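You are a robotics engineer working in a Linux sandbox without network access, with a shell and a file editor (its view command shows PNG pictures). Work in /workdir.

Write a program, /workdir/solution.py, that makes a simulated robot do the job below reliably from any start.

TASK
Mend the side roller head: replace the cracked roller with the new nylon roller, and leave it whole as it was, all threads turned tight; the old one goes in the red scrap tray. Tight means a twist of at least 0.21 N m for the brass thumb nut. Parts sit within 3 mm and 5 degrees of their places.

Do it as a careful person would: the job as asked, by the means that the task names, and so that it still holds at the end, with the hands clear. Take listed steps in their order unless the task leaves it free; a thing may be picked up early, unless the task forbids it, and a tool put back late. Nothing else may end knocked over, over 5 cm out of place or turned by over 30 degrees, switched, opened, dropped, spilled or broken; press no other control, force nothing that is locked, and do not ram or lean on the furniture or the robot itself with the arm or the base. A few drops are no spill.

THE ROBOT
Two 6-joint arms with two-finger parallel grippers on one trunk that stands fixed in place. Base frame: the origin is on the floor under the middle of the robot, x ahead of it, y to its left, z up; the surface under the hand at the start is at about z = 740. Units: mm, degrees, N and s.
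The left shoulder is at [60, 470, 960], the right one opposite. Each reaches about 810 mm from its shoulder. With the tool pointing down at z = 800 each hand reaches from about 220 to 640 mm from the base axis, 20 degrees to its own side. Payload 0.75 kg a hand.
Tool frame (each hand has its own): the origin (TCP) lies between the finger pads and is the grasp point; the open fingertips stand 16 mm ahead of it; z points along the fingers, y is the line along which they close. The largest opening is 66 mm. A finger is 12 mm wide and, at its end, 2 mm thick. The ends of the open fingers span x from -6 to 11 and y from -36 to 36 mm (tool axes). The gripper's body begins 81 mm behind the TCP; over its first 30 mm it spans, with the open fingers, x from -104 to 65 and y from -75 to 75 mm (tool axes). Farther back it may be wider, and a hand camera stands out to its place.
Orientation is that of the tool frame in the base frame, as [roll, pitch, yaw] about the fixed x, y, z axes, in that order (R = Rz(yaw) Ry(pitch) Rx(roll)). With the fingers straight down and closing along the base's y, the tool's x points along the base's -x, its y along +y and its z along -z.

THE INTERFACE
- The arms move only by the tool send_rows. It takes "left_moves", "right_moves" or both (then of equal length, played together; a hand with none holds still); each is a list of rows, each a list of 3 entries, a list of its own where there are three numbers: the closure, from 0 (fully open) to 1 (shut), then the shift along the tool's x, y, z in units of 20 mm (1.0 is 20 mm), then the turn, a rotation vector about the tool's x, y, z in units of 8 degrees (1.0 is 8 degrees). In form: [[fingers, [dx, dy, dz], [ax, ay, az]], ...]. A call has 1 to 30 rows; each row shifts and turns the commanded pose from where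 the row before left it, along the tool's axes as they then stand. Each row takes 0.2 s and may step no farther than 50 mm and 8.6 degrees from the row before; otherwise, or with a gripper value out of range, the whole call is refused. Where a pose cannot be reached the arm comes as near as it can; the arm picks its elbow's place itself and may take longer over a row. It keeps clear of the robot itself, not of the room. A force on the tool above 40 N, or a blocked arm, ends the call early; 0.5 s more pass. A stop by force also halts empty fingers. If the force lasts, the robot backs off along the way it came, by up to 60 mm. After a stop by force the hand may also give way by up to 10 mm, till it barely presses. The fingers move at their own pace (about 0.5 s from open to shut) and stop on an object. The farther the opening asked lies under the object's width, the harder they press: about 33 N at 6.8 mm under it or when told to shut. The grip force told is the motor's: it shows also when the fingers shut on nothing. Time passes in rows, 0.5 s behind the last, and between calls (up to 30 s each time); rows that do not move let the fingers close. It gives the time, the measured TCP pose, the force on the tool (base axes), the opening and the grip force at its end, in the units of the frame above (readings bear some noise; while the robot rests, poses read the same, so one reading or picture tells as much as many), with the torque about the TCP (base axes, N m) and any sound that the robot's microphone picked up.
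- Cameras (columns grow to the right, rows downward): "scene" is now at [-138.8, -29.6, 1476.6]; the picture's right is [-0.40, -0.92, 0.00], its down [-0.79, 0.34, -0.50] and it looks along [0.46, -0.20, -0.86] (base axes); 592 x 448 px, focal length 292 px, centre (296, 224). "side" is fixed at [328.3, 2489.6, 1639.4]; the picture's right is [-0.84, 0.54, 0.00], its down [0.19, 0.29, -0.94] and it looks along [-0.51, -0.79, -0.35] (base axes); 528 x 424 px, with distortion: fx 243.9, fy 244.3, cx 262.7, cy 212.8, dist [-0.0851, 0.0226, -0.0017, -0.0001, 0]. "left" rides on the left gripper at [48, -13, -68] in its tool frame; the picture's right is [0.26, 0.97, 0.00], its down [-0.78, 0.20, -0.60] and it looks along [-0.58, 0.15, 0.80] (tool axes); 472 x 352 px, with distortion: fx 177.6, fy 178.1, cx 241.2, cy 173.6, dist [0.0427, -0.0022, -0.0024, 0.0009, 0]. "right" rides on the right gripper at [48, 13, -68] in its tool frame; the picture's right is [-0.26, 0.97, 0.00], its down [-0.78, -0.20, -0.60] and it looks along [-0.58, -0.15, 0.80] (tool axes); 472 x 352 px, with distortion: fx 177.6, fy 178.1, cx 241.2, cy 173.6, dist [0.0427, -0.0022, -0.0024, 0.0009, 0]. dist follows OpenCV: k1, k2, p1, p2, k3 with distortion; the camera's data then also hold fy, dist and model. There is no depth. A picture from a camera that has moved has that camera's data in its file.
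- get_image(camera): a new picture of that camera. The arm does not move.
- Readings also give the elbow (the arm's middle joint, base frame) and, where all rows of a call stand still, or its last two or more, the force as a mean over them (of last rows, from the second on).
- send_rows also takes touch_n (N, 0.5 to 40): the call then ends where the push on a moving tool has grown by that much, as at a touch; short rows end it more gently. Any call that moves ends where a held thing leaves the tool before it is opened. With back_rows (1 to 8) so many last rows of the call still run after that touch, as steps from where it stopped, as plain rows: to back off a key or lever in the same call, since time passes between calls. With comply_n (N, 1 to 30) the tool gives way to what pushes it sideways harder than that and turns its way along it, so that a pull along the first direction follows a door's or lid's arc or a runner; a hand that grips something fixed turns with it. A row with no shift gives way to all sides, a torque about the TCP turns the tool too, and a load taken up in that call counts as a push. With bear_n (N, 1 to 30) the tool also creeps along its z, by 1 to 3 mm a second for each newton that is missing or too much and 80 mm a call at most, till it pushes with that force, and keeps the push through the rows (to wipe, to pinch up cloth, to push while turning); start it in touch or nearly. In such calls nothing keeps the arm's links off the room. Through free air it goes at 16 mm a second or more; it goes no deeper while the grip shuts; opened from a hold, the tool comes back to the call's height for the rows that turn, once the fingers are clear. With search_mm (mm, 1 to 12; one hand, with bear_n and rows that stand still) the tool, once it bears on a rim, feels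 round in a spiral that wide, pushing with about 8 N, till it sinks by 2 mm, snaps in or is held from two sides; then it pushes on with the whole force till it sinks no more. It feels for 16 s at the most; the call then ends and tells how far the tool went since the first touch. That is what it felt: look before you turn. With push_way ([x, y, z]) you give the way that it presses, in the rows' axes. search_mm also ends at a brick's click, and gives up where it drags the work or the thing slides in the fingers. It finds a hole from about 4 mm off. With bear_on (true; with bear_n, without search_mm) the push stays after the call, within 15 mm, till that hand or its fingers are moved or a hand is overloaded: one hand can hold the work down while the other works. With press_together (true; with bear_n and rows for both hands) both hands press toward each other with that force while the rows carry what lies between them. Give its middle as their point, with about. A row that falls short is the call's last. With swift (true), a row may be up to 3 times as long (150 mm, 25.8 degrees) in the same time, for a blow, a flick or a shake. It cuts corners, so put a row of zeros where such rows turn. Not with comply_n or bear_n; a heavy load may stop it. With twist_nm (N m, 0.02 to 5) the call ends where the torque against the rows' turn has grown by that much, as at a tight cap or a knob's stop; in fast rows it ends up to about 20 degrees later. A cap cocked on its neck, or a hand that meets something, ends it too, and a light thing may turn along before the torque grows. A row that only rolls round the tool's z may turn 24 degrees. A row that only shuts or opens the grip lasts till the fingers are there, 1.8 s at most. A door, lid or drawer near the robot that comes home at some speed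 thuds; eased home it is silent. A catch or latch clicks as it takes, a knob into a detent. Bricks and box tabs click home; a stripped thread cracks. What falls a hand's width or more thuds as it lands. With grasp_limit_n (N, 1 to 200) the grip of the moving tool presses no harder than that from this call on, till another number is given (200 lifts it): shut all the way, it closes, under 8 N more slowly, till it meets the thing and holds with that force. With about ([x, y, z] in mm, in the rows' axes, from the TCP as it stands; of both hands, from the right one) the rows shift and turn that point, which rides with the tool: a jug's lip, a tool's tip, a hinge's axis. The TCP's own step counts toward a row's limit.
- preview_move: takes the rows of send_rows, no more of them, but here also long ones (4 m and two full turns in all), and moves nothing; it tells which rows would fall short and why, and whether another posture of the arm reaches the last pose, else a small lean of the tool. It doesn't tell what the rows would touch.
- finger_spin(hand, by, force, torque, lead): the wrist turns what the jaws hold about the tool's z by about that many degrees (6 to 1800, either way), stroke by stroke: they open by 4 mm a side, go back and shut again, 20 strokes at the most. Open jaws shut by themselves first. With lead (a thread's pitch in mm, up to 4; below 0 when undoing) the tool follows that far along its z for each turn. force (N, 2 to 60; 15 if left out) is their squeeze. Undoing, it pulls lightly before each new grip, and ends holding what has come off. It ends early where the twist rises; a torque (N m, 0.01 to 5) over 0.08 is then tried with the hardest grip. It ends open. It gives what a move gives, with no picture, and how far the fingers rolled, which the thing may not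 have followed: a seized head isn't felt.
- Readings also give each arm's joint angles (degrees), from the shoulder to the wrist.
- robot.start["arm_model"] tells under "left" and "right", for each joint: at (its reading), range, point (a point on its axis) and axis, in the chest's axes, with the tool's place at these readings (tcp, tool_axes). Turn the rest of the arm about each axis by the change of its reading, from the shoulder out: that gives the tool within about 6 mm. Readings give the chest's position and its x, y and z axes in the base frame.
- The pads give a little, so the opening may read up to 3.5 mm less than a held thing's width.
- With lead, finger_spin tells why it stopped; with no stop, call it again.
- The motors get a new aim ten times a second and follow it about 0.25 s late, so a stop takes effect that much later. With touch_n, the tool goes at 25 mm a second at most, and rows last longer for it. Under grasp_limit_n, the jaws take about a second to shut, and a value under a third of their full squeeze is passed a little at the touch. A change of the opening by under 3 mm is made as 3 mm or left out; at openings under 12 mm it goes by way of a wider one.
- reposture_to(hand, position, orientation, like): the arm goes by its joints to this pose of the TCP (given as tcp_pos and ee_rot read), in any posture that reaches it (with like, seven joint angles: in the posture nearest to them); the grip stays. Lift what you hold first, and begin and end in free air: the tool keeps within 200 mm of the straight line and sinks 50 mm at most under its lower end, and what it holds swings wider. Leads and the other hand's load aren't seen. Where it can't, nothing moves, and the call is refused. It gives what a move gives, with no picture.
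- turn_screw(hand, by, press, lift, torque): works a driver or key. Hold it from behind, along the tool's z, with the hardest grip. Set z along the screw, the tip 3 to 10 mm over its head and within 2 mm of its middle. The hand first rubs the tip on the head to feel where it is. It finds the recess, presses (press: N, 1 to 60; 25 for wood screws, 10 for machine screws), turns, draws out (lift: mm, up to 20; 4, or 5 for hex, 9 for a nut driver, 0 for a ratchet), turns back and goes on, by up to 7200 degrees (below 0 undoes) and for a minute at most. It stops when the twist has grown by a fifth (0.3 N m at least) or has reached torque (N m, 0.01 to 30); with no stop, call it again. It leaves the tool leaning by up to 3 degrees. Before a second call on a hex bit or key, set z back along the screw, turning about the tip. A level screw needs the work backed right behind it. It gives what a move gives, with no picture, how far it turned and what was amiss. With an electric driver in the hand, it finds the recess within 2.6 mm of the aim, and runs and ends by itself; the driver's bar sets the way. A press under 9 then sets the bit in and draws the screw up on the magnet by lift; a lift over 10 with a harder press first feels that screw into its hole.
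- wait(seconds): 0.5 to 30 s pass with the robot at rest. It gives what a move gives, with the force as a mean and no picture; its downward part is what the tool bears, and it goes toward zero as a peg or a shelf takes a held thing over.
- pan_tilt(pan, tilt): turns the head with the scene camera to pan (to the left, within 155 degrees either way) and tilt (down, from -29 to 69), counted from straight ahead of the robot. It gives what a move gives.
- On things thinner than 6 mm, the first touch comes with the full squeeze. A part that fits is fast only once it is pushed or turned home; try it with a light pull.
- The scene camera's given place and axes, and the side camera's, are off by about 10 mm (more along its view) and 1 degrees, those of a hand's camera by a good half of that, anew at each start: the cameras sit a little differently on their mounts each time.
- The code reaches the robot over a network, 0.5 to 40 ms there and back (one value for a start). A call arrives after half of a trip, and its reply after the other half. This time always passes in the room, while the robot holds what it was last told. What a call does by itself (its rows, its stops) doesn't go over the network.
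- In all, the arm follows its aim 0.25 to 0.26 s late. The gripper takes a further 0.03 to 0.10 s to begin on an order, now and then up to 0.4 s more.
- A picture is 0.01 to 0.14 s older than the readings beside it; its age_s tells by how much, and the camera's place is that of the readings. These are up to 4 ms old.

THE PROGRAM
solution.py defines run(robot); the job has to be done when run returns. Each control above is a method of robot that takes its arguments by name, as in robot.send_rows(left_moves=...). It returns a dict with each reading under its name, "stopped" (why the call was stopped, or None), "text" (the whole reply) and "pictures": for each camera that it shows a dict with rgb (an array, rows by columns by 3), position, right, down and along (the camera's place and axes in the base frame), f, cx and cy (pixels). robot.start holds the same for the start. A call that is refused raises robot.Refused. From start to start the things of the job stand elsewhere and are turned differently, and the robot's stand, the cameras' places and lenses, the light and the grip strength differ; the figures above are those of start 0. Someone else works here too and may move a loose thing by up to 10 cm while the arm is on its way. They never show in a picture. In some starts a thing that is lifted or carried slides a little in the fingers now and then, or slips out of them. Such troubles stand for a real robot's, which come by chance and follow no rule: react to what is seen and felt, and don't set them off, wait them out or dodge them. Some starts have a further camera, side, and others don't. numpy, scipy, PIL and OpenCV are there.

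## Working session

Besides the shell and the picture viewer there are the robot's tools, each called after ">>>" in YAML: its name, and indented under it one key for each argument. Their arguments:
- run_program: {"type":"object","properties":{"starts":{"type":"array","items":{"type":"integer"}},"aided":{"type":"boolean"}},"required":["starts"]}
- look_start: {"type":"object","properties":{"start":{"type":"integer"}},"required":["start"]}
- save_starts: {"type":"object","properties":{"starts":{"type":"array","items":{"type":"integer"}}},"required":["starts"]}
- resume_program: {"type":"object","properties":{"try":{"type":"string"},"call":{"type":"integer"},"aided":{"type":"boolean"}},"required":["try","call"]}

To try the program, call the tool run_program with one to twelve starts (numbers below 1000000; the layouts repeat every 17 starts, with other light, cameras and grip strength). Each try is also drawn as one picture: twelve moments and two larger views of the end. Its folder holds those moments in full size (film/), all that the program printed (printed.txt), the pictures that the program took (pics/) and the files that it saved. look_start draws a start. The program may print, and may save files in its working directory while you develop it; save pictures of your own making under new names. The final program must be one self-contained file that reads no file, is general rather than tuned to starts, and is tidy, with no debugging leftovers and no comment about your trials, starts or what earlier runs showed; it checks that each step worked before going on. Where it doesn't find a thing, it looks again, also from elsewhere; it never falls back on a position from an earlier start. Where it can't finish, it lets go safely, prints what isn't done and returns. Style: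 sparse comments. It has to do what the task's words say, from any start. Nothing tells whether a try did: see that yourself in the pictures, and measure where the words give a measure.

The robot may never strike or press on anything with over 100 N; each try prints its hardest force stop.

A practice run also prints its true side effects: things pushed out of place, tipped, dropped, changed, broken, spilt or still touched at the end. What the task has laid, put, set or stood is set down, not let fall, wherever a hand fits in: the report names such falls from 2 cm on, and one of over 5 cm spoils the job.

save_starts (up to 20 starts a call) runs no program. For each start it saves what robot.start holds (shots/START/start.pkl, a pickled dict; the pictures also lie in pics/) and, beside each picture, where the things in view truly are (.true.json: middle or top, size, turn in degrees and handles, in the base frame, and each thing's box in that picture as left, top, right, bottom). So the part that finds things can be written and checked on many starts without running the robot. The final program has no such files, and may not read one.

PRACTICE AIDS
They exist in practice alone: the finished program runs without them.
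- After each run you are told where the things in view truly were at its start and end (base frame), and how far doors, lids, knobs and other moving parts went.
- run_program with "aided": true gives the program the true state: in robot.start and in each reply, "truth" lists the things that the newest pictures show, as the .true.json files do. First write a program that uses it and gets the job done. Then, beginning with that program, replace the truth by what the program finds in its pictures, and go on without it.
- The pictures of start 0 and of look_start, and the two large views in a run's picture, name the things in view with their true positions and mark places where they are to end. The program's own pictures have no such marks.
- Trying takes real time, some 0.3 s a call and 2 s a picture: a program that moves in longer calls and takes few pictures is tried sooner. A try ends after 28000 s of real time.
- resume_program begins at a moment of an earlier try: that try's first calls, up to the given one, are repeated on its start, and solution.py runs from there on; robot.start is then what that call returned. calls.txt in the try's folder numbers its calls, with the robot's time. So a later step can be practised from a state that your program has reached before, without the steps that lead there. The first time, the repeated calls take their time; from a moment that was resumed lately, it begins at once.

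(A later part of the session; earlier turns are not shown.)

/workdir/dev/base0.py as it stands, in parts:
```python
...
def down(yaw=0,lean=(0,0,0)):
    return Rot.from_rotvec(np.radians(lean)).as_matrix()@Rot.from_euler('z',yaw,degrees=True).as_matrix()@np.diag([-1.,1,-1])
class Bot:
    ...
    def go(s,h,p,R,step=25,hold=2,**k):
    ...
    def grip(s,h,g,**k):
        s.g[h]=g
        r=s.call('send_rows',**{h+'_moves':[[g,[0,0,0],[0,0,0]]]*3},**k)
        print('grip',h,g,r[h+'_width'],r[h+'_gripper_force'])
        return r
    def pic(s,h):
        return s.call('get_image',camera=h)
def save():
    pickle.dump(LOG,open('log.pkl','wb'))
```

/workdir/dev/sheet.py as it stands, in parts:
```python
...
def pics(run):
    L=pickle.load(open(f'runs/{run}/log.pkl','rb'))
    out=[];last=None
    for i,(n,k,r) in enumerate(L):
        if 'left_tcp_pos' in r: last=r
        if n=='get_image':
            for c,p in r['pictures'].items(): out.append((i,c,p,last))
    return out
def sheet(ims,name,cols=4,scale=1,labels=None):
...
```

View /workdir/tmp/sheet.png

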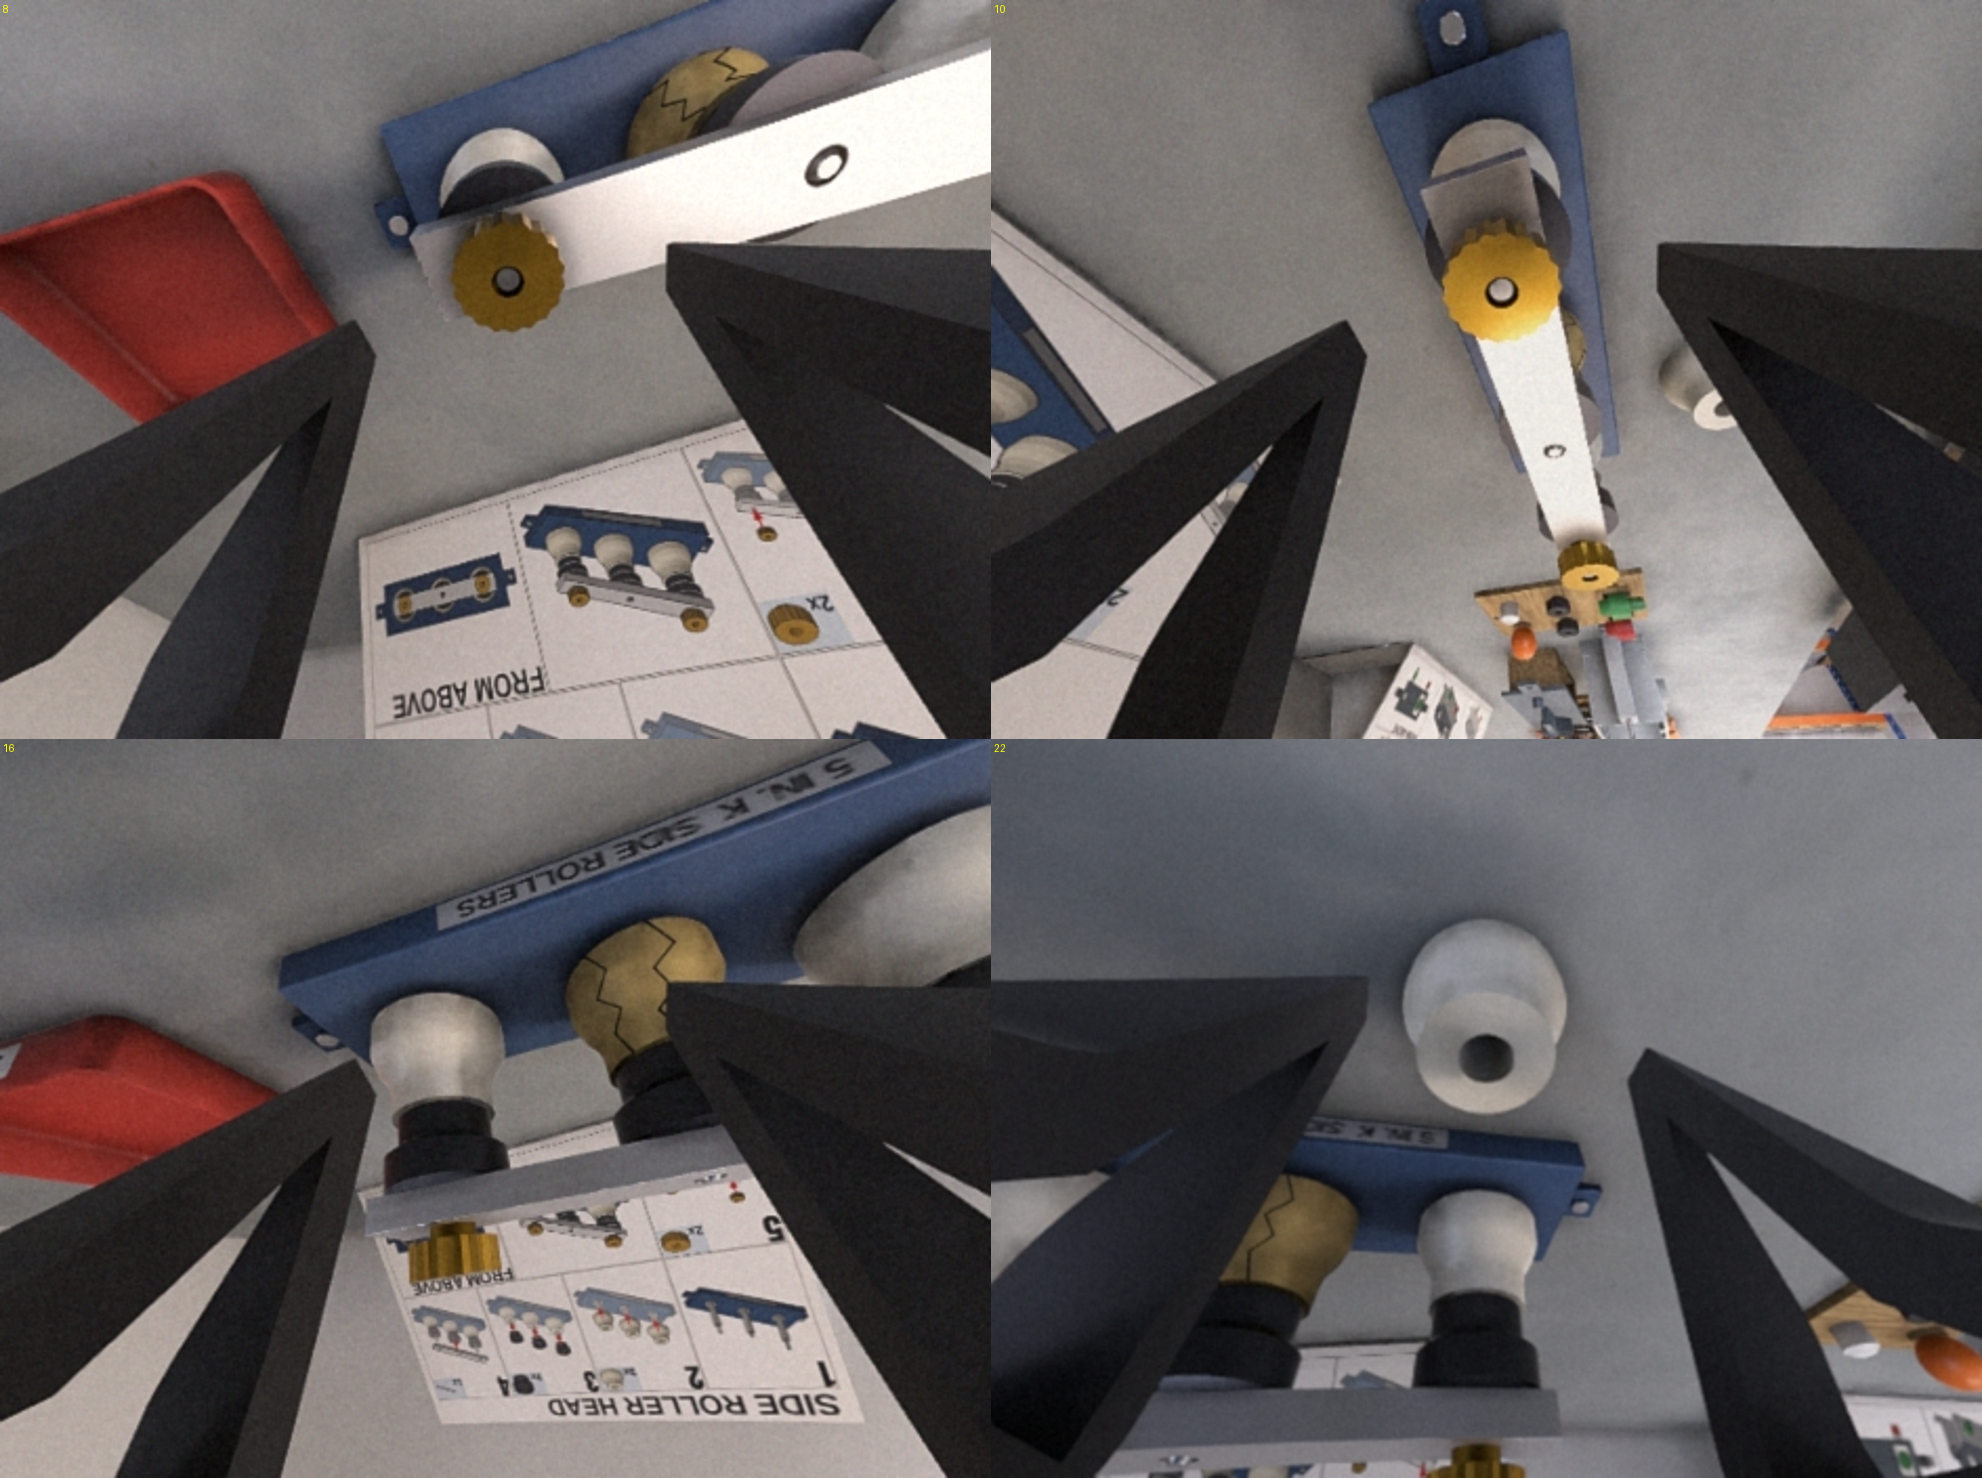

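View /workdir/runs/002_start0/film.png

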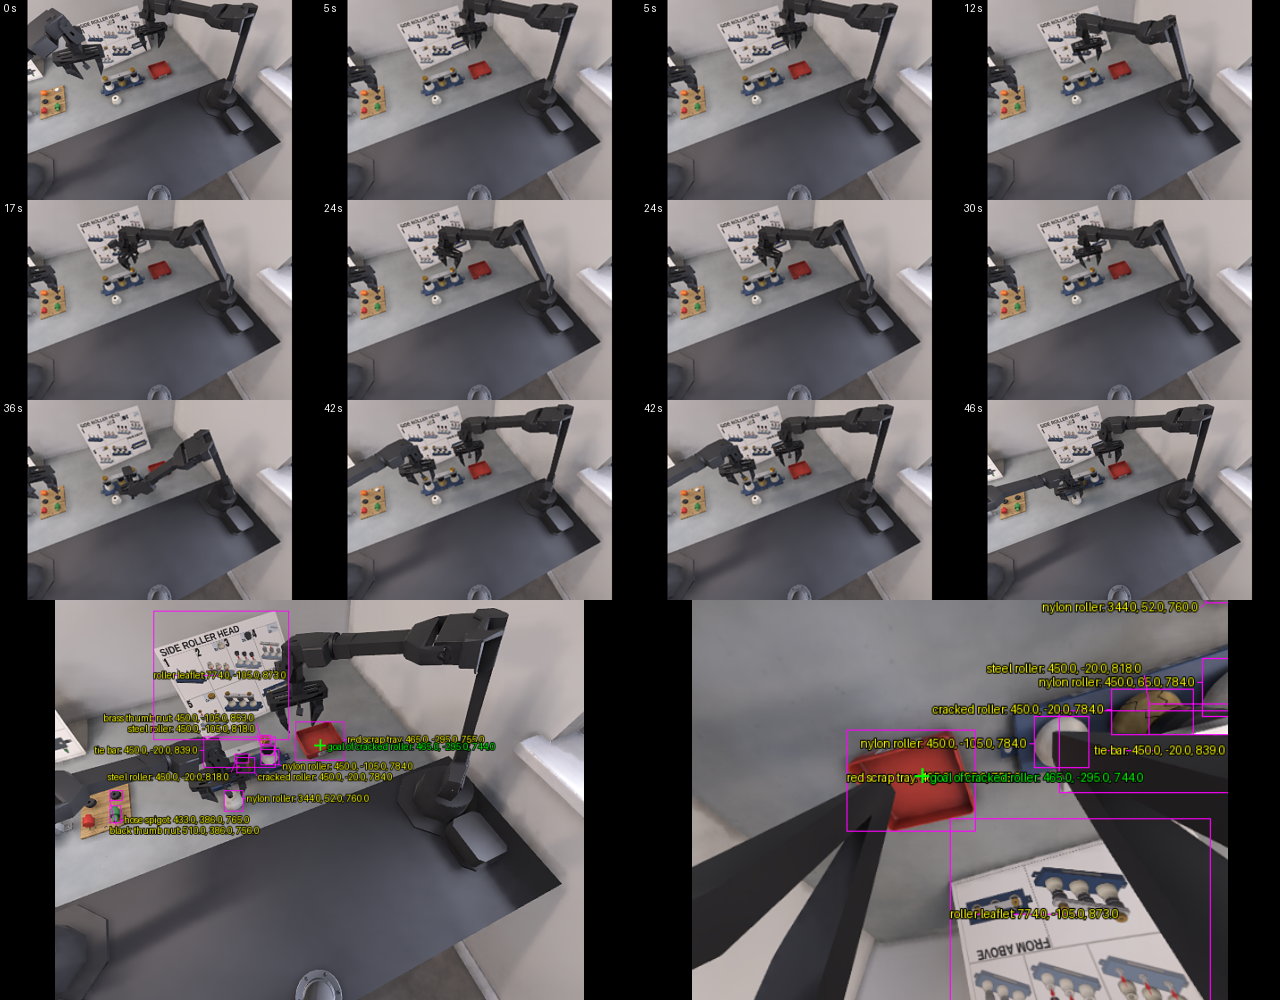

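```bash
cd /workdir; cat > dev/geo.py <<'E'
import numpy as np, cv2
from scipy.spatial.transform import Rotation as Rot
from scipy.ndimage import map_coordinates
np.set_printoptions(precision=2,suppress=True,linewidth=200)

def frame(R=np.eye(3), p=(0,0,0)):
    T=np.eye(4); T[:3,:3]=R; T[:3,3]=p; return T
def rot(v): return Rot.from_rotvec(np.radians(np.array(v,float))).as_matrix()
def rotvec(R): return np.degrees(Rot.from_matrix(R).as_rotvec())
def inv(T): return frame(T[:3,:3].T,-T[:3,:3].T@T[:3,3])
def apply(T,P): return np.asarray(P,float)@T[:3,:3].T+T[:3,3]
def unit(v): return v/np.maximum(np.linalg.norm(v,axis=-1,keepdims=True),1e-9)
def twist(x,c=(0,0,0)):
    R=rot(x[3:]); c=np.asarray(c,float); return frame(R,c-R@c+x[:3])
def tcp(r,h): return frame(Rot.from_euler('xyz',r[h+'_ee_rot'],degrees=True).as_matrix(),r[h+'_tcp_pos'])
def campose(p):
    U,_,V=np.linalg.svd(np.column_stack([p['right'],p['down'],p['along']]))
    return frame(U@V,p['position'])

class View:
    def __init__(s,pic):
        s.rgb=pic['rgb']; s.h,s.w=s.rgb.shape[:2]
        s.f=np.array([pic['f'],pic.get('fy',pic['f'])]); s.c=np.array([pic['cx'],pic['cy']])
        s.k=np.array(pic.get('dist',np.zeros(5)),float)
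        s.img=cv2.GaussianBlur(s.rgb.astype(np.float32),(0,0),0.7)
    def distort(s,x):
        k1,k2,p1,p2,k3=s.k
        r2=np.minimum((x**2).sum(-1),6.); a,b=x[...,0],x[...,1]
        g=1+r2*(k1+r2*(k2+r2*k3))
        return np.stack([a*g+2*p1*a*b+p2*(r2+2*a*a),b*g+p1*(r2+2*b*b)+2*p2*a*b],-1)
    def pix(s,P):
        return s.distort(P[...,:2]/np.maximum(P[...,2:],1e-3))*s.f+s.c
    def rays(s,uv):
        d=(np.asarray(uv,float)-s.c)/s.f; x=d.copy()
        for _ in range(8): x=x+d-s.distort(x)
        return np.concatenate([x,np.ones(x.shape[:-1]+(1,))],-1)
    def sample(s,uv,img=None):
        img=s.img if img is None else img
        u=uv.astype(np.float32)
        if img.ndim==2: return map_coordinates(img,[u[...,1],u[...,0]],order=1,mode='nearest')
        return np.stack([map_coordinates(img[...,c],[u[...,1],u[...,0]],order=1,mode='nearest') for c in range(img.shape[2])],-1)

class Box:
    def __init__(s,lo,hi,step=3.):
        s.lo,s.hi=np.array(lo,float),np.array(hi,float); s.step=step
    def outline(s,C):
        P=[];D=[];I=[]
        for a in range(3):
            b,c=(a+1)%3,(a+2)%3
            for i in (0,1):
                for j in (0,1):
                    fb=C[b]>s.hi[b] if i else C[b]<s.lo[b]
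                    fc=C[c]>s.hi[c] if j else C[c]<s.lo[c]
                    if not(fb or fc): continue
                    n=max(1,int((s.hi[a]-s.lo[a])/s.step))
                    p=np.zeros((n,3)); p[:,a]=s.lo[a]+(np.arange(n)+.5)/n*(s.hi[a]-s.lo[a])
                    p[:,b]=(s.lo,s.hi)[i][b]; p[:,c]=(s.lo,s.hi)[j][c]
                    P.append(p); D.append(np.tile(np.eye(3)[a],(n,1))); I.append(np.full(n,a*4+i*2+j))
        return np.vstack(P),np.vstack(D),np.concatenate(I)
    def hit(s,C,d,shrink=0.):
        d=np.where(abs(d)<1e-9,1e-9,d)
        a=(s.lo+shrink-C)/d; b=(s.hi-shrink-C)/d
        t0=np.minimum(a,b).max(1); t1=np.maximum(a,b).min(1)
        return np.where((t0<t1)&(t0>0),t0,np.inf)

class Lathe:
    def __init__(s,prof,rings,step=2.):
        s.prof=np.array(prof,float); s.rings=rings; s.step=step
    def outline(s,C):
        P=[];D=[];I=[]
        for i,(r,z) in enumerate(s.rings):
            n=int(np.clip(2*np.pi*r/s.step,16,72)); a=np.arange(n)*2*np.pi/n
            P.append(np.c_[r*np.cos(a),r*np.sin(a),np.full(n,z)]); D.append(np.c_[-np.sin(a),np.cos(a),np.zeros(n)]); I.append(np.full(n,i))
        cr,ca=np.hypot(C[0],C[1]),np.arctan2(C[1],C[0])
        for i,(a,b) in enumerate(zip(s.prof[:-1],s.prof[1:])):
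            if b[1]-a[1]<.1: continue
            t=unit(b-a); co=(t[1]*a[0]-t[0]*(a[1]-C[2]))/(t[1]*cr+1e-9)
            if abs(co)>=1: continue
            n=max(1,int(np.linalg.norm(b-a)/s.step)); q=a+(np.arange(n)[:,None]+.5)/n*(b-a)
            for an in (ca+np.arccos(co),ca-np.arccos(co)):
                P.append(np.c_[q[:,0]*np.cos(an),q[:,0]*np.sin(an),q[:,1]]); D.append(np.tile([t[0]*np.cos(an),t[0]*np.sin(an),t[1]],(n,1))); I.append(np.full(n,100+i))
        return np.vstack(P),np.vstack(D),np.concatenate(I)
    def hit(s,C,d,shrink=0.):
        best=np.full(len(d),np.inf)
        dz=np.where(abs(d[:,2])<1e-6,1e-6,d[:,2])
        for a,b in zip(s.prof[:-1],s.prof[1:]):
            if b[1]-a[1]<.1: continue
            k=(b[0]-a[0])/(b[1]-a[1]); r0=a[0]-shrink+k*(C[2]-a[1])
            za,zb=max(a[1],s.prof[0,1]+shrink),min(b[1],s.prof[-1,1]-shrink)
            ta,tb=(za-C[2])/dz,(zb-C[2])/dz; t0,t1=np.minimum(ta,tb),np.maximum(ta,tb)
            A=d[:,0]**2+d[:,1]**2-(k*dz)**2; B=C[0]*d[:,0]+C[1]*d[:,1]-r0*k*dz; K=C[0]**2+C[1]**2-r0**2
            A=np.where(abs(A)<1e-12,1e-12,A)
            disc=B*B-A*K; tr=(-B-np.sqrt(np.maximum(disc,0)))/A
            t=np.where(A*t0*t0+2*B*t0+K<0,t0,np.where((disc>0)&(tr>=t0)&(tr<=t1),tr,np.inf))
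            best=np.minimum(best,np.where(t>0,t,np.inf))
        return best

def contours(view,Tc,bodies,shrink=.3):
    """bodies: list of (shape, T)."""
    C=Tc[:3,3]; out=[]
    for i,(sh,T) in enumerate(bodies):
        P,D,I=sh.outline(apply(inv(T),C))
        out.append((apply(T,P),D@T[:3,:3].T,np.full(len(P),i),I))
    P,D,B,I=[np.concatenate(x) for x in zip(*out)]
    Pc=apply(inv(Tc),P); uv=view.pix(Pc)
    ok=(Pc[:,2]>10)&(uv[:,0]>3)&(uv[:,1]>3)&(uv[:,0]<view.w-4)&(uv[:,1]<view.h-4)&(np.hypot(Pc[:,0],Pc[:,1])<2*Pc[:,2])
    P,D,B,I,uv=P[ok],D[ok],B[ok],I[ok],uv[ok]
    L=np.linalg.norm(P-C,axis=1); d=(P-C)/L[:,None]
    ok=np.ones(len(P),bool)
    for sh,T in bodies:
        ok&=sh.hit(apply(inv(T),C),d@T[:3,:3],shrink)>L-.3
    P,D,B,I,uv=P[ok],D[ok],B[ok],I[ok],uv[ok]
    t=unit(view.pix(apply(inv(Tc),P+.05*D))-uv)
    return P,np.c_[-t[:,1],t[:,0]],B,I,uv

def overlay(view,uv,scale=3,col=(0,255,0),img=None,crop=None):
    if img is None: img=cv2.resize(view.rgb,None,fx=scale,fy=scale,interpolation=cv2.INTER_CUBIC)
    for u,v in uv:
        cv2.circle(img,(int(round((u+.5)*scale-.5)),int(round((v+.5)*scale-.5))),1,col,-1)
    return img
E
cat > tmp/b.py <<'E'
import sys; sys.path.insert(0,'dev')
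from geo import *; from sheet import *
P=pics('002_start0')
base=Box([-40,-130,0],[40,130,20]); bar=Box([-14,-110,93],[14,110,105])
nut=Lathe([(7,0),(7,4),(15,4),(15,16)],[(15,4),(15,16),(3.5,16)])
steel=Lathe([(18,0),(18,14),(23,14),(23,28)],[(18,0),(23,14),(23,28)])
ny=Lathe([(24,0),(28,8),(28,16),(20,32),(20,40)],[(24,0),(28,8),(28,16),(20,40)])
H=frame(p=(450,-20,740))
bodies=[(base,H),(bar,H)]+[(nut,H@frame(p=(0,y,105))) for y in(-85,85)]+[(steel,H@frame(p=(0,y,64))) for y in(-85,0,85)]+[(ny,H@frame(p=(0,y,24))) for y in(-85,0,85)]
ims=[]
for i in (6,8,10,15,16,20):
    v=View(P[i][2]); Tc=campose(P[i][2])
    X,n,B,I,uv=contours(v,Tc,bodies)
    ims.append(overlay(v,uv,2))
sheet(ims,'tmp/sheet.png',3,0.7)
E
python3 tmp/b.py
```

```text
(no output)
```

View /workdir/tmp/sheet.png

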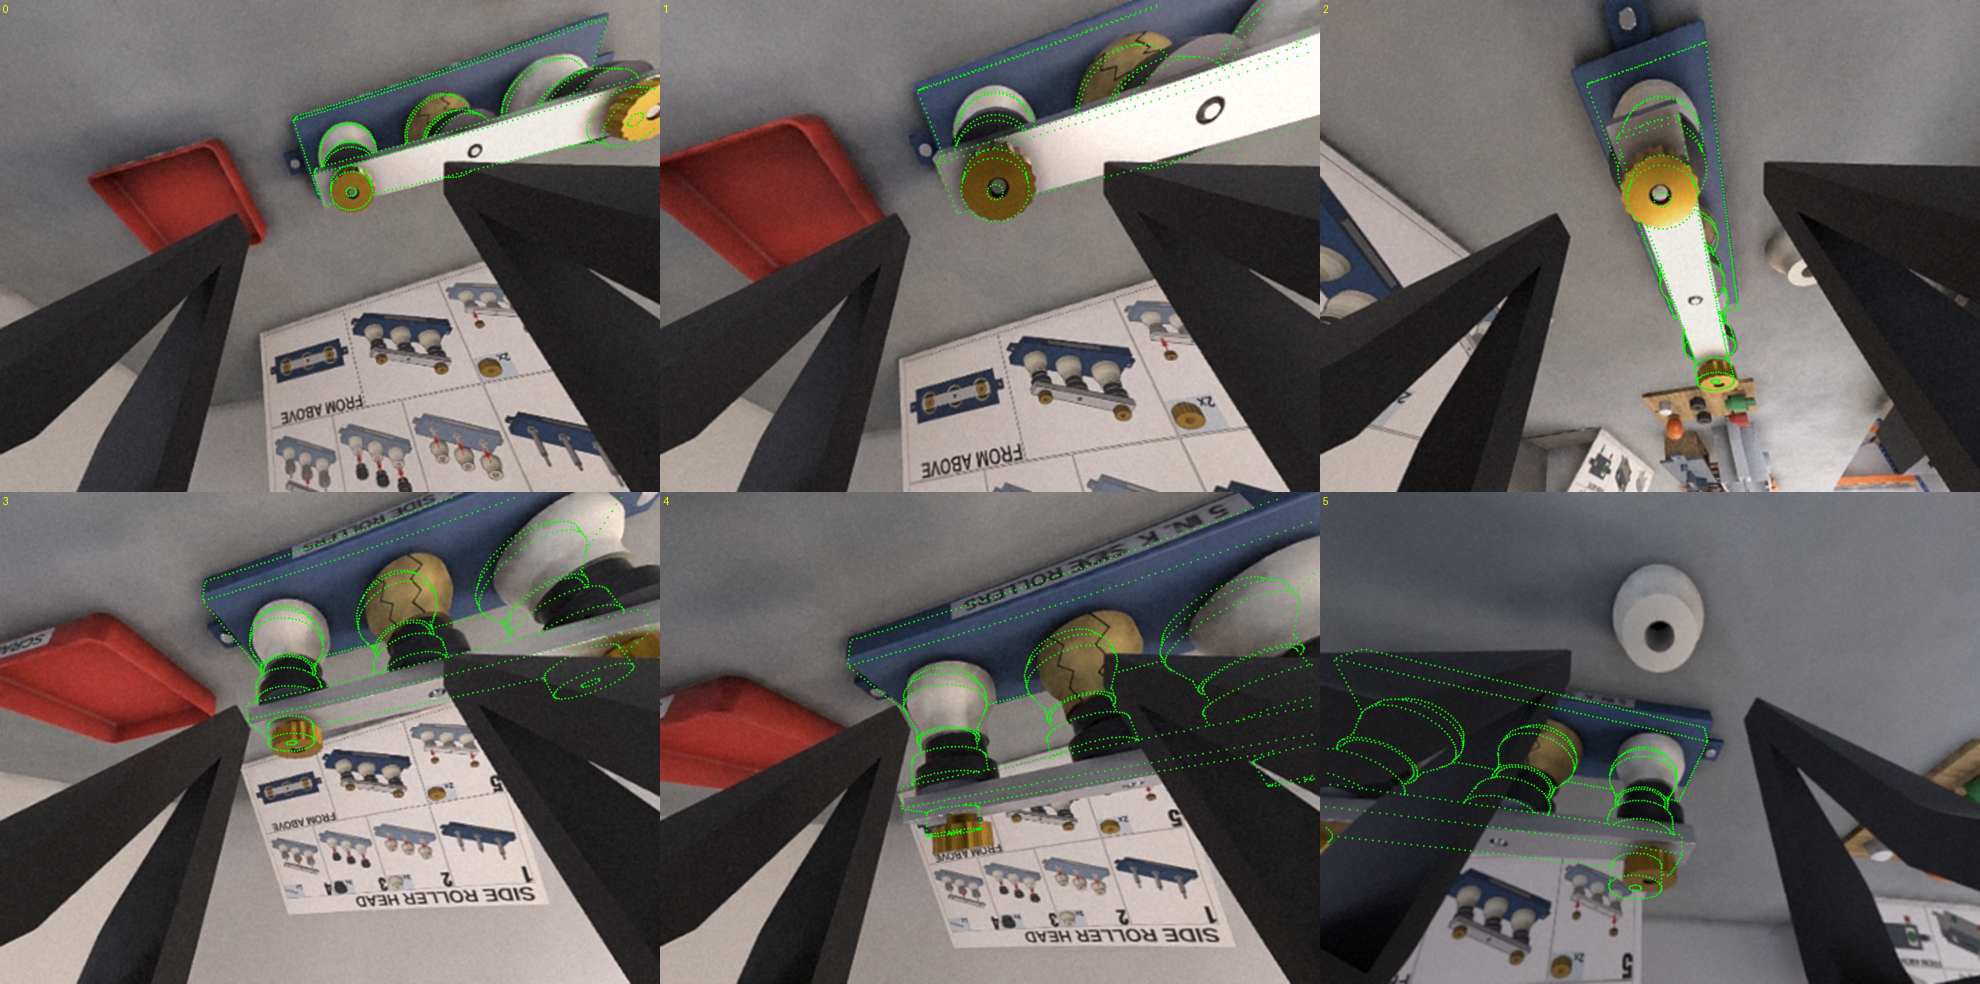

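```bash
cd /workdir; cat dev/base0.py > solution.py; cat >> solution.py <<'E'
def run(robot):
    b=Bot(robot)
    H=np.array([t['centre'] for t in robot.start['truth'] if t['name']=='tie bar'][0])
    try:
        b.go('left',[260,330,1000],down()); b.go('right',[300,-380,1000],down())
        for h,s in (('right',-1),('left',1)):
            park=b.cmd[h]
            b.go(h,[340,s*330,930],down(0,(0,25,0)))
            for g in (0,0.25,0.5,0.72):
                b.grip(h,g); b.pic(h)
            b.grip(h,0)
            sh=np.array([60,470*s,0]); n=H+[-20,85*s,0]; d=n-sh; d[2]=0; L=np.linalg.norm(d)
            n=n-d/L*max(0,L-545); n[2]=915
            b.go(h,n+[0,0,50],down()); b.pic(h)
            for yaw in (0,-45,-90,-40,0,45,90,40):
                b.go(h,n,down(yaw)); b.pic(h)
            for lean in ((20*-s,0,0),(0,-25,0),(0,0,0)):
                b.go(h,n+[-30,0,0],down(0,lean)); b.pic(h)
            b.go(h,n+[-100,-40*s,-30],down(0,(0,-20,0))); b.pic(h)
            b.go(h,n+[-100,-40*s,30],down(0)); b.pic(h)
            b.go(h,*park)
    finally:
        save()
E
```

```text
(no output)
```

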